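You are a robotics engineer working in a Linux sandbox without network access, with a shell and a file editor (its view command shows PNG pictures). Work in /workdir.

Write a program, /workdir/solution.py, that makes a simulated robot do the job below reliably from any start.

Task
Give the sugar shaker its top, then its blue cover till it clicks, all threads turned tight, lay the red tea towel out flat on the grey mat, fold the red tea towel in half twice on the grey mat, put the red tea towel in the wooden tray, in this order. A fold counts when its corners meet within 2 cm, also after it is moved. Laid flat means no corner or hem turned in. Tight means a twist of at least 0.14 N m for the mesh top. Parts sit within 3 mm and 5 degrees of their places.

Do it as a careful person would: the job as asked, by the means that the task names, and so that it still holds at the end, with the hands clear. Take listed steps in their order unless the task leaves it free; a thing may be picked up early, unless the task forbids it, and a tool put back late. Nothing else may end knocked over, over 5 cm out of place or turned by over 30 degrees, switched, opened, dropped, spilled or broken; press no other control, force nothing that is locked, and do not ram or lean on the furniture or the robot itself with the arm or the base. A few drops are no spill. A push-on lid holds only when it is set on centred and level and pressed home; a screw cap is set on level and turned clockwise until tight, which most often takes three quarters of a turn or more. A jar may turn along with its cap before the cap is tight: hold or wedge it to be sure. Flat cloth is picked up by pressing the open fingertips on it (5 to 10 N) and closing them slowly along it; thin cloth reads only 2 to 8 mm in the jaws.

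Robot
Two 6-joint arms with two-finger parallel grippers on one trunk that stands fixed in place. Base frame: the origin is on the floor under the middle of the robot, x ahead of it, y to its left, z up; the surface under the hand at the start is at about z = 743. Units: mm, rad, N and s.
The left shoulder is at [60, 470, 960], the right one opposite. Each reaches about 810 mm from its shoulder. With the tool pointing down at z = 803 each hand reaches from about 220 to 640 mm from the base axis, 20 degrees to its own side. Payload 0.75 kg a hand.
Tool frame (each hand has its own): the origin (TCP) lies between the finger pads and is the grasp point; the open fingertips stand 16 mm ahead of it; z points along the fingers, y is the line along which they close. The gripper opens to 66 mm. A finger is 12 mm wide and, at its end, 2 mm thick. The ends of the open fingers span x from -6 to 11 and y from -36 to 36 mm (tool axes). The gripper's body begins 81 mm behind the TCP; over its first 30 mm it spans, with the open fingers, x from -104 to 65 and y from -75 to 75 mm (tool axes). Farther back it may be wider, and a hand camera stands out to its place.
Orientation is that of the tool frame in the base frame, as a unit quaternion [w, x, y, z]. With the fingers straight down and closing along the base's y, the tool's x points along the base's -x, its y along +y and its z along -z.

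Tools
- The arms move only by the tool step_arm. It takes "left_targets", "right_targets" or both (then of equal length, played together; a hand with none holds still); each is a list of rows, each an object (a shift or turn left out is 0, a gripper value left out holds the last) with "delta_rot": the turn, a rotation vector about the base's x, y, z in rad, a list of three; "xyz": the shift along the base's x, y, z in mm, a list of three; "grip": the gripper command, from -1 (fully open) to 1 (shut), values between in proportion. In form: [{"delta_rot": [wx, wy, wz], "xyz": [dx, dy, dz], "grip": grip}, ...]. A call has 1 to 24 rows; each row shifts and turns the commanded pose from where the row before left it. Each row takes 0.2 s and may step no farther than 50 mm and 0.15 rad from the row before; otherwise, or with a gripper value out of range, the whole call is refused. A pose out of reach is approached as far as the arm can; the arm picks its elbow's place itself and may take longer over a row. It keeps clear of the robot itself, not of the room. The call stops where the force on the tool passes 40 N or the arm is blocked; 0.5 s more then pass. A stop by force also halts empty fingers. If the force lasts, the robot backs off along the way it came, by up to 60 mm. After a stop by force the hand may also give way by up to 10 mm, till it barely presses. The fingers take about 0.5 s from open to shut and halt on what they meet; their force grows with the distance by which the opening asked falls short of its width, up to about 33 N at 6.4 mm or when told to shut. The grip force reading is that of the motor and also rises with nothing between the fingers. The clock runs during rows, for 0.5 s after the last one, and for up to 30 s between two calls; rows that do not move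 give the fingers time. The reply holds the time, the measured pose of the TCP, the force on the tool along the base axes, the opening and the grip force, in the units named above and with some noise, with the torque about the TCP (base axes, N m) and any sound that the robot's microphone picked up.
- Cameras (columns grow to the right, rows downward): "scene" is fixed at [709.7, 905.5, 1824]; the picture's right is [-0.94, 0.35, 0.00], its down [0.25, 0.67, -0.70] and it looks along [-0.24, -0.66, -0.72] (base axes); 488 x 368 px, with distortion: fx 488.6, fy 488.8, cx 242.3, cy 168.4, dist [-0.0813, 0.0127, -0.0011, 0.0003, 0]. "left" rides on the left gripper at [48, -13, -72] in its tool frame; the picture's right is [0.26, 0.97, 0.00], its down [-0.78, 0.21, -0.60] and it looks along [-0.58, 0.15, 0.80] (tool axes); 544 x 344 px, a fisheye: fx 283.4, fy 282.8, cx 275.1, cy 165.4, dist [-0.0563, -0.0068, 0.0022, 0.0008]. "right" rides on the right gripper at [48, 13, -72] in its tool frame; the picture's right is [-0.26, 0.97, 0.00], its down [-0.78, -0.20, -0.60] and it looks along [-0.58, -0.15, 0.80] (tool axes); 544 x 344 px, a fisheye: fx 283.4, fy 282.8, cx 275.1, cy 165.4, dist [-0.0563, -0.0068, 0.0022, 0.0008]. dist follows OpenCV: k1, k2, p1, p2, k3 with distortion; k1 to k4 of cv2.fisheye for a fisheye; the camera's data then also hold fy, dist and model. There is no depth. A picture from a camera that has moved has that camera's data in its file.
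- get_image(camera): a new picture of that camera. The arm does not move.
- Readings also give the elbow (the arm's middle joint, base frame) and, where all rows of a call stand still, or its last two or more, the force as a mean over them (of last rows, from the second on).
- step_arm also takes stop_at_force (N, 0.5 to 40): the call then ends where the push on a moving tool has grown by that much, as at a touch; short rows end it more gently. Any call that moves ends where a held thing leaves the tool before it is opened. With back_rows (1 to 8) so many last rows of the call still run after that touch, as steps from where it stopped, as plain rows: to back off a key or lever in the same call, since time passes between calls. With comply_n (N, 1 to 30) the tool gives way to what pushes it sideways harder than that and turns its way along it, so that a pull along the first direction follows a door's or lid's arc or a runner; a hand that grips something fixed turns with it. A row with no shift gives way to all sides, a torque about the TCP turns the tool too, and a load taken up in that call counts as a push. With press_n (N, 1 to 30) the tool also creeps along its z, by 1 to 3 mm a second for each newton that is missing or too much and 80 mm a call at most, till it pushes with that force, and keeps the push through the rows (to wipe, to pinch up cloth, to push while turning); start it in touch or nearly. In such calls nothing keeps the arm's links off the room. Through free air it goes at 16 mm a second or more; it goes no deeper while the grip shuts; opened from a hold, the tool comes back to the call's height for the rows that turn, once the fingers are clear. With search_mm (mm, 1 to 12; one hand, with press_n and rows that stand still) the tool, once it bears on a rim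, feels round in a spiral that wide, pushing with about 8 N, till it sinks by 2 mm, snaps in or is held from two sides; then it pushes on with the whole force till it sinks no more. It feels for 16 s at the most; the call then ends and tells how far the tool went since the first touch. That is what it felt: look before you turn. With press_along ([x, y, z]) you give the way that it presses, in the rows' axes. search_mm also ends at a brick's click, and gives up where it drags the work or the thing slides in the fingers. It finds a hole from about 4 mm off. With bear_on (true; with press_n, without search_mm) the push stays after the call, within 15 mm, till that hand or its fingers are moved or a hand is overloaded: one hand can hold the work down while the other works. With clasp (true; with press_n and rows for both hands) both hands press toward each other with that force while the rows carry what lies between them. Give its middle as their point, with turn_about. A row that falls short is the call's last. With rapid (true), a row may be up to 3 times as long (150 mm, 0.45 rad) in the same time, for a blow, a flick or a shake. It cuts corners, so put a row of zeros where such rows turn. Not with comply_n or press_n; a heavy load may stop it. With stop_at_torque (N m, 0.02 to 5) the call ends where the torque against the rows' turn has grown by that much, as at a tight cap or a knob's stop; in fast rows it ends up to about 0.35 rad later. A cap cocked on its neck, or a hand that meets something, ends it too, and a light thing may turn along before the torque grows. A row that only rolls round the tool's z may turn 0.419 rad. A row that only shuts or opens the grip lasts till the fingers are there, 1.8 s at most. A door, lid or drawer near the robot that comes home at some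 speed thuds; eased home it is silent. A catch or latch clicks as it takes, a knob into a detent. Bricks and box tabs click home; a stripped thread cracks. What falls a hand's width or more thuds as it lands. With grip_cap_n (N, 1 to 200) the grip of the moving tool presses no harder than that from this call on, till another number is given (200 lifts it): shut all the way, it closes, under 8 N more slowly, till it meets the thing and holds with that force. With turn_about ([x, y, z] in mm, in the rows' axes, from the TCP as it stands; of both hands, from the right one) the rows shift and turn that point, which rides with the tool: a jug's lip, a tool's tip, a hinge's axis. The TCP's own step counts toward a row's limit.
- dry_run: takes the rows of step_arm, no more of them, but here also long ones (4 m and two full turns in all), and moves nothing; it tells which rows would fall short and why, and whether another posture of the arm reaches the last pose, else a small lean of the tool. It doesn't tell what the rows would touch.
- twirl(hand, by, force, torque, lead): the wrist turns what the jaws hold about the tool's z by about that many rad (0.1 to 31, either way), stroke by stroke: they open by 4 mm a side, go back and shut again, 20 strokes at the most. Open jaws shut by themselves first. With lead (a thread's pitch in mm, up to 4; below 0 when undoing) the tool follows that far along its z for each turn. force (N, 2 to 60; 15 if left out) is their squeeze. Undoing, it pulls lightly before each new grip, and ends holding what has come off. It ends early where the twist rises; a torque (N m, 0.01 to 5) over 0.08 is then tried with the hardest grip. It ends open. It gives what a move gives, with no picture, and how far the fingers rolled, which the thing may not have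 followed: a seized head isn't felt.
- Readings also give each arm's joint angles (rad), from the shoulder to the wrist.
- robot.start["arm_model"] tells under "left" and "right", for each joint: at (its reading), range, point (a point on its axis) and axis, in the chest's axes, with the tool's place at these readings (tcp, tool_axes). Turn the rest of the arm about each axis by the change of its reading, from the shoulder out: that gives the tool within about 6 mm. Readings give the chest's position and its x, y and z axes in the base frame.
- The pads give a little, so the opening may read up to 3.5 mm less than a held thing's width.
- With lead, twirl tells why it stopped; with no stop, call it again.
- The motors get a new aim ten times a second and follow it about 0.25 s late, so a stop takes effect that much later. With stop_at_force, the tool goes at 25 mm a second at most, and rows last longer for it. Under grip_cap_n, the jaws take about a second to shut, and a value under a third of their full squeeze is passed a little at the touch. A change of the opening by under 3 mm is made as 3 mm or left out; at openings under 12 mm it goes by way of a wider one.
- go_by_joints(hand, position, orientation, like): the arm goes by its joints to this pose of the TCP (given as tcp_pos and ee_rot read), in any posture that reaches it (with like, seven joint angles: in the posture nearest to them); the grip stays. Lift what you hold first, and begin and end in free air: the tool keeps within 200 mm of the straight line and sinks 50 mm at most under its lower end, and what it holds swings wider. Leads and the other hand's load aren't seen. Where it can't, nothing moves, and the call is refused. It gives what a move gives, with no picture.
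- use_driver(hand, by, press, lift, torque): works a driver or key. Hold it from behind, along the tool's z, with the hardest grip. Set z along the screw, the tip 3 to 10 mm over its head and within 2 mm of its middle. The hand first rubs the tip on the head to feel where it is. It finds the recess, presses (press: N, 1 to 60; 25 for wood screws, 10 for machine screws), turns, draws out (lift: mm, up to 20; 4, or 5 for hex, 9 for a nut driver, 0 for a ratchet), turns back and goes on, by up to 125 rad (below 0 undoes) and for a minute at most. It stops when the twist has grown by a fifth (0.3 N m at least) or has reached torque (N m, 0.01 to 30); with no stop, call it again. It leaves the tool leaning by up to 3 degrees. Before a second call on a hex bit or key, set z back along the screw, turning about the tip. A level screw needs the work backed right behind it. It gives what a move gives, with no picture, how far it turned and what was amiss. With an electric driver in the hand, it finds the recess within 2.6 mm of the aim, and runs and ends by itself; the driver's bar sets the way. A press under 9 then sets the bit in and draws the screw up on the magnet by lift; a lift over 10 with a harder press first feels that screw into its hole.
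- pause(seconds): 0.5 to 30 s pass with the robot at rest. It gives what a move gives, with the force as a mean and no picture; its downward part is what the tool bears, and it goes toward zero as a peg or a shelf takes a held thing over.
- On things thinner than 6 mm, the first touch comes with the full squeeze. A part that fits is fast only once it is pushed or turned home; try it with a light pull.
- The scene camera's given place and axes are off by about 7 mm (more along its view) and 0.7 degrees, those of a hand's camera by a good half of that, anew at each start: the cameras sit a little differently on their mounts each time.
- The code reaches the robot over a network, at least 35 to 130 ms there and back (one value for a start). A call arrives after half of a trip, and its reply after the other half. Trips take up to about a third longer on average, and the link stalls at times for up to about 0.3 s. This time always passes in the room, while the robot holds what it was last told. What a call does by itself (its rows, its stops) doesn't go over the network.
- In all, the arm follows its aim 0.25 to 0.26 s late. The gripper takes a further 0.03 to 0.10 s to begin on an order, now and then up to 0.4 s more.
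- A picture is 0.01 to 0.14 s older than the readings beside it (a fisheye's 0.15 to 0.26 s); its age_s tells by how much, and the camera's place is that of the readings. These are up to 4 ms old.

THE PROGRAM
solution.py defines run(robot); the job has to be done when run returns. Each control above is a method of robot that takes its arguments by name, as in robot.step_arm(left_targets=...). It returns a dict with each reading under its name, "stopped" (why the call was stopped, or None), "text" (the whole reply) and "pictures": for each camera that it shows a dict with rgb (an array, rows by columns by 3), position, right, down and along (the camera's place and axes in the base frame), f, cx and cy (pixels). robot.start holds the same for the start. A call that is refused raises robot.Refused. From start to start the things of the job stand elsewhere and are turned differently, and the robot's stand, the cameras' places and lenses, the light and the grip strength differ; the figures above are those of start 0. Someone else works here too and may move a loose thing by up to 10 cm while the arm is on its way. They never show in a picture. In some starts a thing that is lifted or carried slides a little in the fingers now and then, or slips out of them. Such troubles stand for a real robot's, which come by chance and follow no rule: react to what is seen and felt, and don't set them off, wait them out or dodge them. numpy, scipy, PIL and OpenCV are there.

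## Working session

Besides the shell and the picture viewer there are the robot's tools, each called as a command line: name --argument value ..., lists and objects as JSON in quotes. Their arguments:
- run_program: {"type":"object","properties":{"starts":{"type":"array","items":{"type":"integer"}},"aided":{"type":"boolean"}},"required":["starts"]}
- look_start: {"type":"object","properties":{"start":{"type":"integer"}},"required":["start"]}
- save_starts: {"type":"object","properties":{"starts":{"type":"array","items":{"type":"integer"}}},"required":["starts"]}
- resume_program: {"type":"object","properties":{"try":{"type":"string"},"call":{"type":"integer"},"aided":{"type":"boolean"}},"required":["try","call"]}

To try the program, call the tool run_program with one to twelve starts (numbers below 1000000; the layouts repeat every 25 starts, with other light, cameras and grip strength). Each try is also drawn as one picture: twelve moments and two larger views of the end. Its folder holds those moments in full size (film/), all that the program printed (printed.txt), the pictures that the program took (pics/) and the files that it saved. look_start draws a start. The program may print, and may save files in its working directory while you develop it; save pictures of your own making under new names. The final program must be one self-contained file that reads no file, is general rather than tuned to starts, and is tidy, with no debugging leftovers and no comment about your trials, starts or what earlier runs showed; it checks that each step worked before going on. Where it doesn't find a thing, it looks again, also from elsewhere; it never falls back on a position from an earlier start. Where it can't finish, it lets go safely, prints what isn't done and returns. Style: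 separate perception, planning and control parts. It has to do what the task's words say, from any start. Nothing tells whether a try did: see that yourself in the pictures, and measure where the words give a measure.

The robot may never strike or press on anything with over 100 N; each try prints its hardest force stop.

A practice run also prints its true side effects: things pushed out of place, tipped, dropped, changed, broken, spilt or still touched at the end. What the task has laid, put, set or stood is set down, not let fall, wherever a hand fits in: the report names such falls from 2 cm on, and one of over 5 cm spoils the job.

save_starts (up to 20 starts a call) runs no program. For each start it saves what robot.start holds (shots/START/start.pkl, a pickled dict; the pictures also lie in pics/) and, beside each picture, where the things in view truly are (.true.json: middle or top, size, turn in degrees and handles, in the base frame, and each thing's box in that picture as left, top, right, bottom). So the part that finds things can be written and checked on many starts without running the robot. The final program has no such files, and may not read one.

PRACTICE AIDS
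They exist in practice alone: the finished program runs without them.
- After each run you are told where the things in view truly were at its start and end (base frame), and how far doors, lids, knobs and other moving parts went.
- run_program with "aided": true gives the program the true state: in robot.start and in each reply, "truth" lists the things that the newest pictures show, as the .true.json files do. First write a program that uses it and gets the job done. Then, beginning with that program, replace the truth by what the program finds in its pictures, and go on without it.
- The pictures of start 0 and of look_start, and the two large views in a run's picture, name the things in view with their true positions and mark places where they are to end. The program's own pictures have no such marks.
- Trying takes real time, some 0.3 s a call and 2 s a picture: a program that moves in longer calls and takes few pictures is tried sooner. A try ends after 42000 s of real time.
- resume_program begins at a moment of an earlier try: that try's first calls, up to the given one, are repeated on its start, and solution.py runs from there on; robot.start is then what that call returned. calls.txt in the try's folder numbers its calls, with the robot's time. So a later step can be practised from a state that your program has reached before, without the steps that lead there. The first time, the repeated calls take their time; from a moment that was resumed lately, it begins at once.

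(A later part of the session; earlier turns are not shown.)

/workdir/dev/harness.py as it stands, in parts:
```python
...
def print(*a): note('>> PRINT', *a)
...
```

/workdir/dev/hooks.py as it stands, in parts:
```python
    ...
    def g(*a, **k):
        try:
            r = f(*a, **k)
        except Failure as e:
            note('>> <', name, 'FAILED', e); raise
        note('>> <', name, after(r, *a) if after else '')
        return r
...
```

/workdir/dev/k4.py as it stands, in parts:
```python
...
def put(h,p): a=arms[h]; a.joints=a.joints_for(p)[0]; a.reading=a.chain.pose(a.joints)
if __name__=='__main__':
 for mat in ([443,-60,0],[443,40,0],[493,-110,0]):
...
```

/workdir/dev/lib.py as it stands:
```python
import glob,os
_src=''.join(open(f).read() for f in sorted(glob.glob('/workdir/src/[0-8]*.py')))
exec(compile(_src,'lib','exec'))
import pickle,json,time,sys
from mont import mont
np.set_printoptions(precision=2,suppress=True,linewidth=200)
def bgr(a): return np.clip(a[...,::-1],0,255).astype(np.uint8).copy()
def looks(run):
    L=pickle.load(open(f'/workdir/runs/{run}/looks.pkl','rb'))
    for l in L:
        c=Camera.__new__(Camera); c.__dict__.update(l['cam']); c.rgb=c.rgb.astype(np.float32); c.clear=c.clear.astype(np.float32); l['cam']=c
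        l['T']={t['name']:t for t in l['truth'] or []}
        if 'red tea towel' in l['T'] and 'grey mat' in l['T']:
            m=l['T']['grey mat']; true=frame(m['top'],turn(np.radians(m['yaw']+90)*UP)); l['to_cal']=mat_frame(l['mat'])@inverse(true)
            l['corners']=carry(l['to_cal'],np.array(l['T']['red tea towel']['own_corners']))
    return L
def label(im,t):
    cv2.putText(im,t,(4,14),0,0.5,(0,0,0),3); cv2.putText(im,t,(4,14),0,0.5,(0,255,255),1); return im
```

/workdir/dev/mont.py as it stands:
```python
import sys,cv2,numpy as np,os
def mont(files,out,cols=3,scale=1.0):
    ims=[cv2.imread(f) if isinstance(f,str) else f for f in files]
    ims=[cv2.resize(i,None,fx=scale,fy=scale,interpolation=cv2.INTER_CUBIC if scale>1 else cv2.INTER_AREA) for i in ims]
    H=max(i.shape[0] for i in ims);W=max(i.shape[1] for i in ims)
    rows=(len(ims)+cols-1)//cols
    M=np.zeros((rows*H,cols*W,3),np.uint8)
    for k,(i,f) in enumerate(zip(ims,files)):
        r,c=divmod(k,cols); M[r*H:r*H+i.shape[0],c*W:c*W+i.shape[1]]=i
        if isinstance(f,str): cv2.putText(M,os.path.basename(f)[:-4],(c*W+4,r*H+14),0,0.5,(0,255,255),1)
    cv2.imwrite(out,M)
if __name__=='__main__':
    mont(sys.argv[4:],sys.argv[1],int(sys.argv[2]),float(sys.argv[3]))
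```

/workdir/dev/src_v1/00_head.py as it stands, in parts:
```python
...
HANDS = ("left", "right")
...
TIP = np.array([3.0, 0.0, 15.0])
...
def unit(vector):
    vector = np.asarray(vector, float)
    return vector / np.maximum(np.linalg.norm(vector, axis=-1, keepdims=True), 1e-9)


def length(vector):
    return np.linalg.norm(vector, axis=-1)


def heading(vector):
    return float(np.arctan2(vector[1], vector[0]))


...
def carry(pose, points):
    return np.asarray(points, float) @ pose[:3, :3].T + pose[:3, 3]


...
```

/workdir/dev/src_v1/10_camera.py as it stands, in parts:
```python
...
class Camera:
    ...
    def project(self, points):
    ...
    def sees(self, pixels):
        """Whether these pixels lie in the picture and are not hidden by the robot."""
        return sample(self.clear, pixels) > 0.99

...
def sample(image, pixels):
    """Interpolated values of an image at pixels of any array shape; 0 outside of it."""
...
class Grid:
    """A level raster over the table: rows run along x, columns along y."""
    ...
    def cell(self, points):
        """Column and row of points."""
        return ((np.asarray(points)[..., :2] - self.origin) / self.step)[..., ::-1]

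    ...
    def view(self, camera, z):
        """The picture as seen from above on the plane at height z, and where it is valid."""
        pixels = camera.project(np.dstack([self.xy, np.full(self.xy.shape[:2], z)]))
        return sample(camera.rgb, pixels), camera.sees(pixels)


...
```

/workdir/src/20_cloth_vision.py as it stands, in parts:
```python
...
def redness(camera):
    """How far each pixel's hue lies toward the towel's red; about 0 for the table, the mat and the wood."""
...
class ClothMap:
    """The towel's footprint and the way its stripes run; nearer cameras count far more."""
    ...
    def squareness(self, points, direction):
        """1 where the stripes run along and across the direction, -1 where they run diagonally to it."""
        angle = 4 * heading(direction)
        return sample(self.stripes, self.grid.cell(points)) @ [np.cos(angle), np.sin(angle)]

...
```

View /workdir/view/a.png

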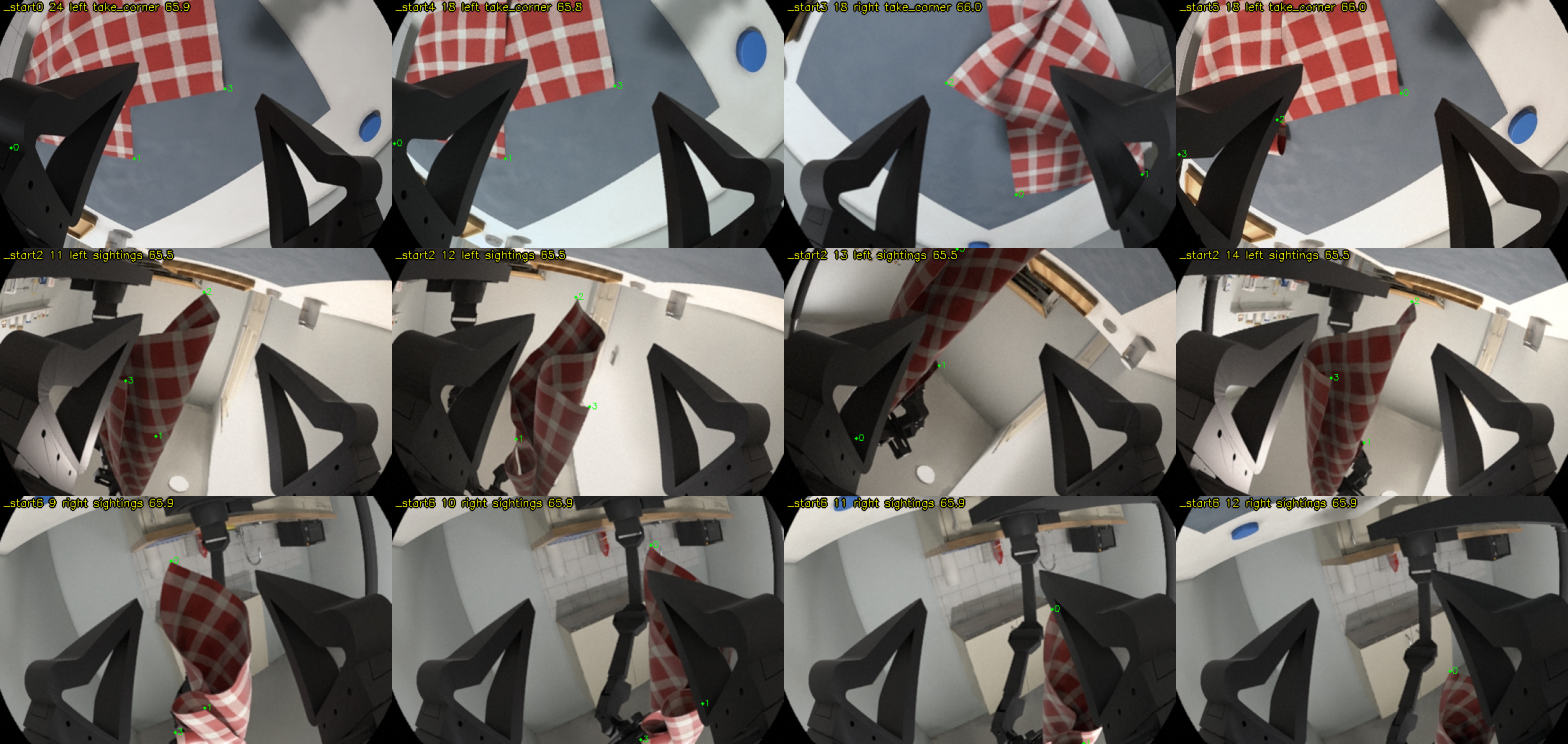

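```bash
cd /workdir && for s in 0 4 5; do grep -A8 "take_corner" runs/037_start$s/log.txt | grep -v look | cut -c1-190; done; cd dev; cat > tops.py <<'EOF'
from lib import *
# tops.py cols mm_per_px run:k,k  (k-th survey)
def top(group,step,area=None,z=745):
    m=group[0]['mat']; g=Grid(area or (m[0]-200,m[0]+180,m[1]-260,m[1]+270),step); best=np.zeros(g.xy.shape[:2]); im=np.zeros(g.xy.shape[:2]+(3,))
    for l in group:
        a,v=g.view(l['cam'],z); w=v/length(np.dstack([g.xy,np.full(best.shape,z)])-l['cam'].position)
        im[w>best]=a[w>best]; best=np.maximum(best,w)
    im=bgr(im*1.15)
    if 'corners' in group[-1]:
        for k,u in enumerate(g.cell(group[-1]['corners'])): cv2.circle(im,tuple(u.round().astype(int)),2,(0,255,0),-1); cv2.putText(im,str(k),tuple(u.round().astype(int)+3),0,0.45,(0,255,0),1)
    return im
def groups(L,tag):
    out=[]; prev=-9
    for i,l in enumerate(L):
        if l['tag']==tag:
            if i==prev+1 and len(out[-1])<4: out[-1].append(l)
            else: out.append([l])
            prev=i
    return out
def runs(pat): return [p.split('/')[-1] for p in sorted(glob.glob('/workdir/runs/'+pat),key=lambda p:int(p.split('start')[-1]))]
if __name__=='__main__':
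  ims=[]
  for a in sys.argv[3:]:
    pat,sel,tag=(a.split(':')+['',''])[:3]
    for run in runs(pat):
        G=groups(looks(run),tag or 'survey')
        for k in (map(int,sel.split(',')) if sel else range(len(G))):
            if -len(G)<=k<len(G): ims.append(label(top(G[k],float(sys.argv[2])),f'{run} {tag} {k}'))
  mont(ims,'/workdir/view/a.png',int(sys.argv[1]),1.0)
EOF
python3 tops.py 4 1.25 '037*' '037*::diagonal'
```

```text
[113 176s]    . step_arm  [10] 9.6s l p[468.9, 81.5, 806.7] F[-9.8, 8.2, 0.5] M[-0.04, -0.04, -0.02] w40.2 g0.1 
[114 178s]    . step_arm  [4] 5.0s l p[468.1, 83.0, 773.7] F[1.5, -2.2, 3.1] M[0.21, 0.14, -0.04] w40.2 g0.0 
[115 179s]    . step_arm  [2] 3.8s l p[468.7, 81.4, 759.9] F[-0.5, 0.0, 5.9] M[0.19, 0.14, -0.01] w40.2 g0.3 
[116 180s]    . step_arm {'press_n': 7.0, 'press_along': [0.0, 0.0, -1.0]} [3] 5.9s l p[469.2, 81.1, 759.7] F[-5.4, 5.2, 9.7] M[0.3, 0.21, 0.0] w40.2 g0.6 
[117 184s]    . step_arm {'press_n': 7.0, 'press_along': [0.0, 0.0, -1.0]} [12] 16.7s l p[470.6, 80.6, 759.7] F[-2.1, 1.5, 9.2] M[0.05, 0.16, 0.02] w0.0 g26.0 
[118 186s]    . step_arm  [3] 9.7s l p[470.6, 80.6, 759.7] F[-3.2, 3.6, 4.0] M[-0.17, -0.09, 0.0] w0.0 g26.0 
[118 186s] >> < pinch FAILED the fingers closed beside the towel
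[118 186s] Traceback (most recent call last):
--
    take_corner(rig, other(keeper), corner.tip, corner.inward)
    ~~~~~~~~~~~^^^^^^^^^^^^^^^^^^^^^^^^^^^^^^^^^^^^^^^^^^^^^^^
  File "solution.py", line 1615, in take_corner
    pinch(rig, {hand: pinch_near(cloth, arm, corner.tip, closings, CORNER_OPENING, 2.0)}, CORNER_OPENING)
    ~~~~~^^^^^^^^^^^^^^^^^^^^^^^^^^^^^^^^^^^^^^^^^^^^^^^^^^^^^^^^^^^^^^^^^^^^^^^^^^^^^^^^^^^^^^^^^^^^^^^^
  File "solution.py", line 1823, in g
    r = f(*a, **k)
  File "solution.py", line 1489, in pinch
    raise Failure("the fingers closed beside the towel")
<run_path>.Failure: the fingers closed beside the towel

[90 143s]    . step_arm  [10] 14.6s l p[481.0, 82.1, 810.2] F[-9.2, 8.4, 1.1] M[-0.12, -0.03, -0.02] w39.6 g0.2 
[91 144s]    . step_arm  [4] 7.1s l p[478.3, 81.1, 775.5] F[1.4, -1.9, 3.1] M[0.15, 0.1, -0.02] w39.6 g0.0 
[92 145s]    . step_arm  [2] 5.8s l p[479.1, 81.2, 761.3] F[-9.2, 7.6, 3.9] M[0.12, 0.15, -0.02] w39.6 g0.0 
[93 146s]    . step_arm {'press_n': 7.0, 'press_along': [0.0, 0.0, -1.0]} [3] 7.7s l p[480.9, 80.1, 761.2] F[-7.1, 6.6, 7.1] M[0.21, 0.23, -0.01] w39.8 g0.7 
[94 152s]    . step_arm {'press_n': 7.0, 'press_along': [0.0, 0.0, -1.0]} [12] 30.5s l p[484.1, 78.5, 761.3] F[-2.0, 1.9, 9.7] M[0.03, 0.13, 0.0] w0.0 g17.3 
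[95 154s]    . step_arm  [3] 12.2s l p[484.1, 78.5, 761.4] F[0.3, -0.2, 3.4] M[-0.06, -0.04, -0.02] w0.0 g17.5 
[95 154s] >> < pinch FAILED the fingers closed beside the towel
[95 154s] Traceback (most recent call last):
--
    take_corner(rig, other(keeper), corner.tip, corner.inward)
    ~~~~~~~~~~~^^^^^^^^^^^^^^^^^^^^^^^^^^^^^^^^^^^^^^^^^^^^^^^
  File "solution.py", line 1615, in take_corner
    pinch(rig, {hand: pinch_near(cloth, arm, corner.tip, closings, CORNER_OPENING, 2.0)}, CORNER_OPENING)
    ~~~~~^^^^^^^^^^^^^^^^^^^^^^^^^^^^^^^^^^^^^^^^^^^^^^^^^^^^^^^^^^^^^^^^^^^^^^^^^^^^^^^^^^^^^^^^^^^^^^^^
  File "solution.py", line 1823, in g
    r = f(*a, **k)
  File "solution.py", line 1489, in pinch
    raise Failure("the fingers closed beside the towel")
<run_path>.Failure: the fingers closed beside the towel

[90 146s]    . step_arm  [10] 11.5s l p[471.6, 85.0, 809.4] F[-8.1, 8.2, 0.7] M[0.05, 0.15, 0.01] w40.0 g0.1 
[91 148s]    . step_arm  [4] 4.7s l p[470.9, 83.0, 775.5] F[2.7, -1.9, 2.1] M[0.17, 0.09, -0.04] w40.0 g0.1 
[92 149s]    . step_arm  [2] 3.5s l p[470.9, 84.1, 761.0] F[-1.8, 0.5, 4.1] M[0.03, -0.03, -0.02] w40.0 g0.1 
[93 150s]    . step_arm {'press_n': 7.0, 'press_along': [0.0, 0.0, -1.0]} [3] 5.4s l p[471.2, 83.9, 760.8] F[-6.1, 5.4, 9.6] M[0.24, 0.21, -0.01] w40.0 g0.3 
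[94 158s]    . step_arm {'press_n': 7.0, 'press_along': [0.0, 0.0, -1.0]} [12] 47.2s l p[472.0, 84.4, 760.7] F[-6.4, 6.8, 8.6] M[0.01, 0.0, 0.01] w2.2 g17.7 
[95 160s]    . step_arm  [3] 16.2s l p[472.1, 84.5, 760.8] F[-2.3, 2.6, 4.7] M[-0.07, -0.01, 0.03] w1.8 g32.9 
[96 161s]    . pause {'seconds': 0.5} [] 9.2s l p[472.1, 84.5, 760.8] F[-3.4, 1.5, 5.0] M[-0.1, -0.03, -0.01] w1.8 g32.6 r p[279.9, -221.5, 778.4] F[3.2, 4.7, -3.2] M[-0.09, 0.09, 0.01] w1.8
```

View /workdir/view/a.png

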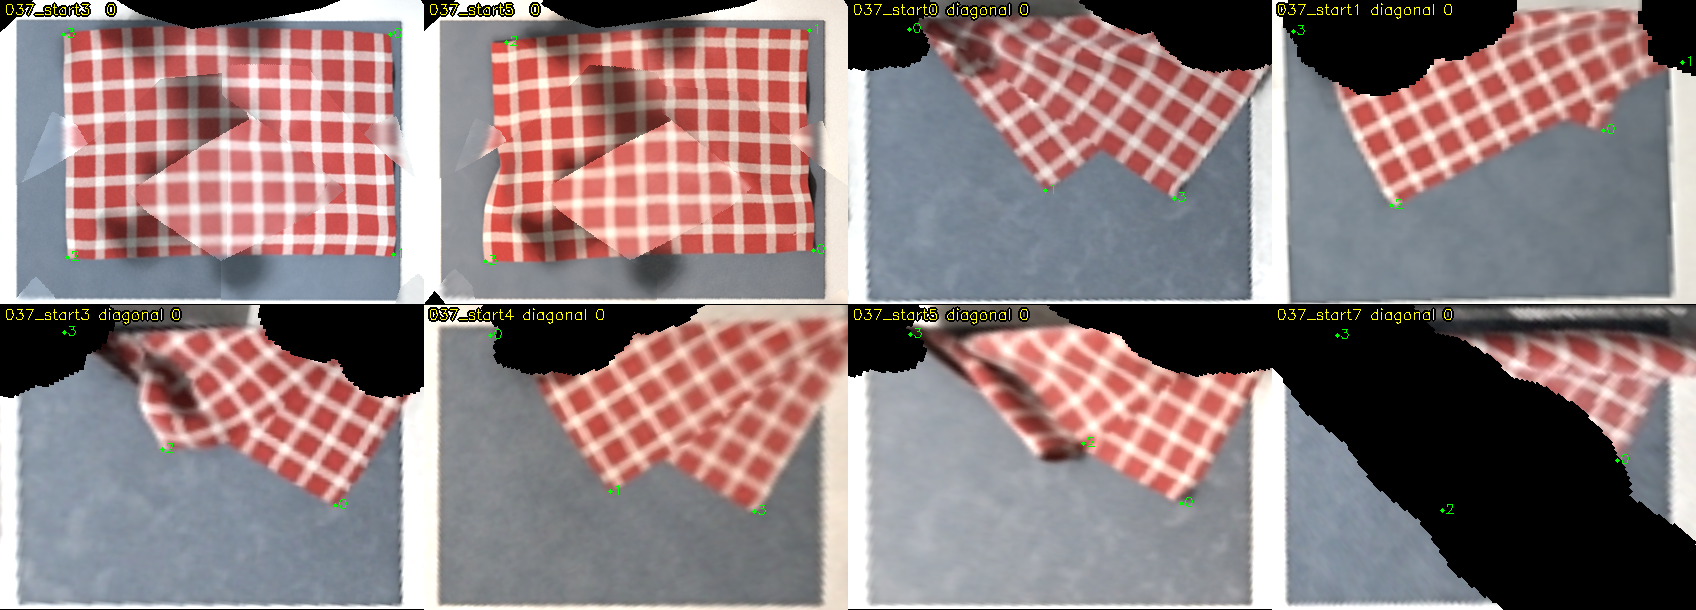

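```bash
cd /workdir/dev && cat > k7.py <<'EOF'
from lib import *
for s in range(25):
    d=pickle.load(open(f'/workdir/shots/{s}/start.pkl','rb')); p=d['pictures']['scene']; T={t['name']:t for t in json.load(open(f'/workdir/shots/{s}/pics/000_scene.true.json'))} if 0 else None
    print(s,np.round(p['position']).astype(int),end=' | ')
print()
for s in (0,1,3,4,5):
    L=looks(f'037_start{s}'); l=[l for l in L if l['tag']=='diagonal'][0]; m=ClothMap([l['cam']]); g={h:carry(l['poses'][h],TIP) for h in HANDS}
    c=l['corners']; out=[]
    for h in HANDS:
        k=length(c-g[h]).argmin(); apex=c[[1,0,3,2][k]] if 0 else c[{0:3,3:0,1:2,2:1}[k]]
        across=np.array([1.,0]); band=np.linspace(c[k,:2],apex[:2],20)[5:14]-30*across
        out.append((h,int(np.degrees(heading(apex-c[k]))),m.squareness(band,apex-c[k]).round(1)))
    print(s,out)
EOF
python3 k7.py
```

```text
0 [ 710  906 1824] | 1 [  442 -1004  2056] | 2 [ 650 -896 1694] | 3 [ 515  655 1888] | 4 [ 654 -762 1608] | 5 [ 646  930 1585] | 6 [ 478  590 1701] | 7 [ -452 -1005  1602] | 8 [ 212 -714 1841] | 9 [ 577  743 1805] | 10 [  725 -1163  1874] | 11 [ 656  840 1692] | 12 [ 591 -924 1620] | 13 [  618 -1107  1431] | 14 [ 566 -780 1639] | 15 [  421 -1028  2026] | 16 [ 612  574 1687] | 17 [ 569 -603 1762] | 18 [  435 -1016  1540] | 19 [ 403  933 1670] | 20 [ 707  725 1506] | 21 [ 246  770 1768] | 22 [  726 -1251  1773] | 23 [  674 -1279  1823] | 24 [ 487 -812 1760] | 
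0 [('left', -58, array([-0.1, -0.2, -0.1, -0.1,  0. , -0. , -0. , -0. ,  0. ])), ('right', 57, array([ 0.1, -0.2,  0.1,  0.2,  0.4,  0.2,  0.3,  0.1,  0.3]))]
1 [('left', -63, array([-0.1, -0.1,  0.1, -0.1,  0.2, -0.1,  0.1, -0.1,  0.2])), ('right', 72, array([ 0. ,  0. ,  0.4, -0.1, -0.4, -0.5, -0.1, -0.1, -0. ]))]
3 [('left', -67, array([ 0. , -0.4, -0.2,  0. ,  0.2,  0. , -0.1, -0.1,  0. ])), ('right', 57, array([ 0.2, -0. ,  0. , -0.1, -0. ,  0. ,  0. , -0.1, -0.1]))]
4 [('left', -59, array([-0.2,  0.1, -0.1, -0. , -0.2,  0.3, -0.1,  0.2, -0.1])), ('right', 56, array([-0. , -0.1,  0.1,  0. ,  0. ,  0. , -0. ,  0. , -0.1]))]
5 [('left', -62, array([ 0. , -0. ,  0.5,  0.6,  0.3,  0. , -0.1, -0. , -0. ])), ('right', 57, array([ 0.1,  0.3,  0.2, -0. ,  0.1,  0. ,  0. , -0. ,  0. ]))]
```

```bash
cd /workdir/dev && cat > k8.py <<'EOF'
from lib import *
def measure(cam,img,start,end,inward):
    best=0
    for tilt in np.linspace(-12,12,7):
        line=np.linspace(start,end,60)+np.linspace(-tilt,tilt,60)[:,None]*inward
        pts=line[:,None]+np.arange(8,66,2.)[:,None]*inward
        px=cam.project(np.dstack([pts,np.full(pts.shape[:2],748.)])); v=sample(img,px); ok=cam.sees(px)
        v=(v-v[ok].mean())*ok if ok.any() else v*0
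        best=max(best,np.var(v.mean(0))/(np.var(v)+1e-9))
    return round(float(best),2),round(float(ok.mean()),1)
for s,top in ((0,'right'),(1,'left'),(3,'left?'),(4,'left'),(5,'left?')):
  L=looks(f'037_start{s}')
  for l in L:
   if l['tag'] in('diagonal','take_corner'):
    cam=l['cam']
    if l['tag']=='diagonal': g={h:carry(l['poses'][h],TIP) for h in HANDS}; c=l['corners']
    for name,img in (('hue',redness(cam)),('green',np.log(cam.rgb[...,1]+10))):
      out=[]
      for h in HANDS:
        k=length(c-g[h]).argmin(); apex=c[{0:3,3:0,1:2,2:1}[k],:2]; held=c[k,:2]; d=unit(apex-held); n=np.array([-d[1],d[0]]); n*=-np.sign(n[0])
        out.append((h,measure(cam,img,held+0.28*(apex-held),held+0.68*(apex-held),n)))
      print(s,top,l['name'],name,out)
EOF
python3 k8.py
```

```text
0 right scene hue [('left', (0.06, 0.8)), ('right', (0.37, 1.0))]
0 right scene green [('left', (0.05, 0.8)), ('right', (0.35, 1.0))]
0 right left hue [('left', (0.1, 0.4)), ('right', (0.02, 0.0))]
0 right left green [('left', (0.09, 0.4)), ('right', (0.01, 0.0))]
1 left scene hue [('left', (0.55, 1.0)), ('right', (0.03, 0.4))]
1 left scene green [('left', (0.53, 1.0)), ('right', (0.03, 0.4))]
3 left? scene hue [('left', (0.19, 0.6)), ('right', (0.07, 1.0))]
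3 left? scene green [('left', (0.17, 0.6)), ('right', (0.26, 1.0))]
3 left? right hue [('left', (0.08, 0.0)), ('right', (0.03, 0.8))]
3 left? right green [('left', (0.08, 0.0)), ('right', (0.02, 0.8))]
4 left scene hue [('left', (0.54, 1.0)), ('right', (0.04, 0.9))]
4 left scene green [('left', (0.44, 1.0)), ('right', (0.05, 0.9))]
4 left left hue [('left', (0.18, 0.4)), ('right', (0.02, 0.0))]
4 left left green [('left', (0.19, 0.4)), ('right', (0.03, 0.0))]
5 left? scene hue [('left', (0.1, 0.3)), ('right', (0.1, 1.0))]
5 left? scene green [('left', (0.1, 0.3)), ('right', (0.39, 1.0))]
5 left? left hue [('left', (0.11, 0.3)), ('right', (0.02, 0.0))]
5 left? left green [('left', (0.11, 0.3)), ('right', (0.02, 0.0))]
```

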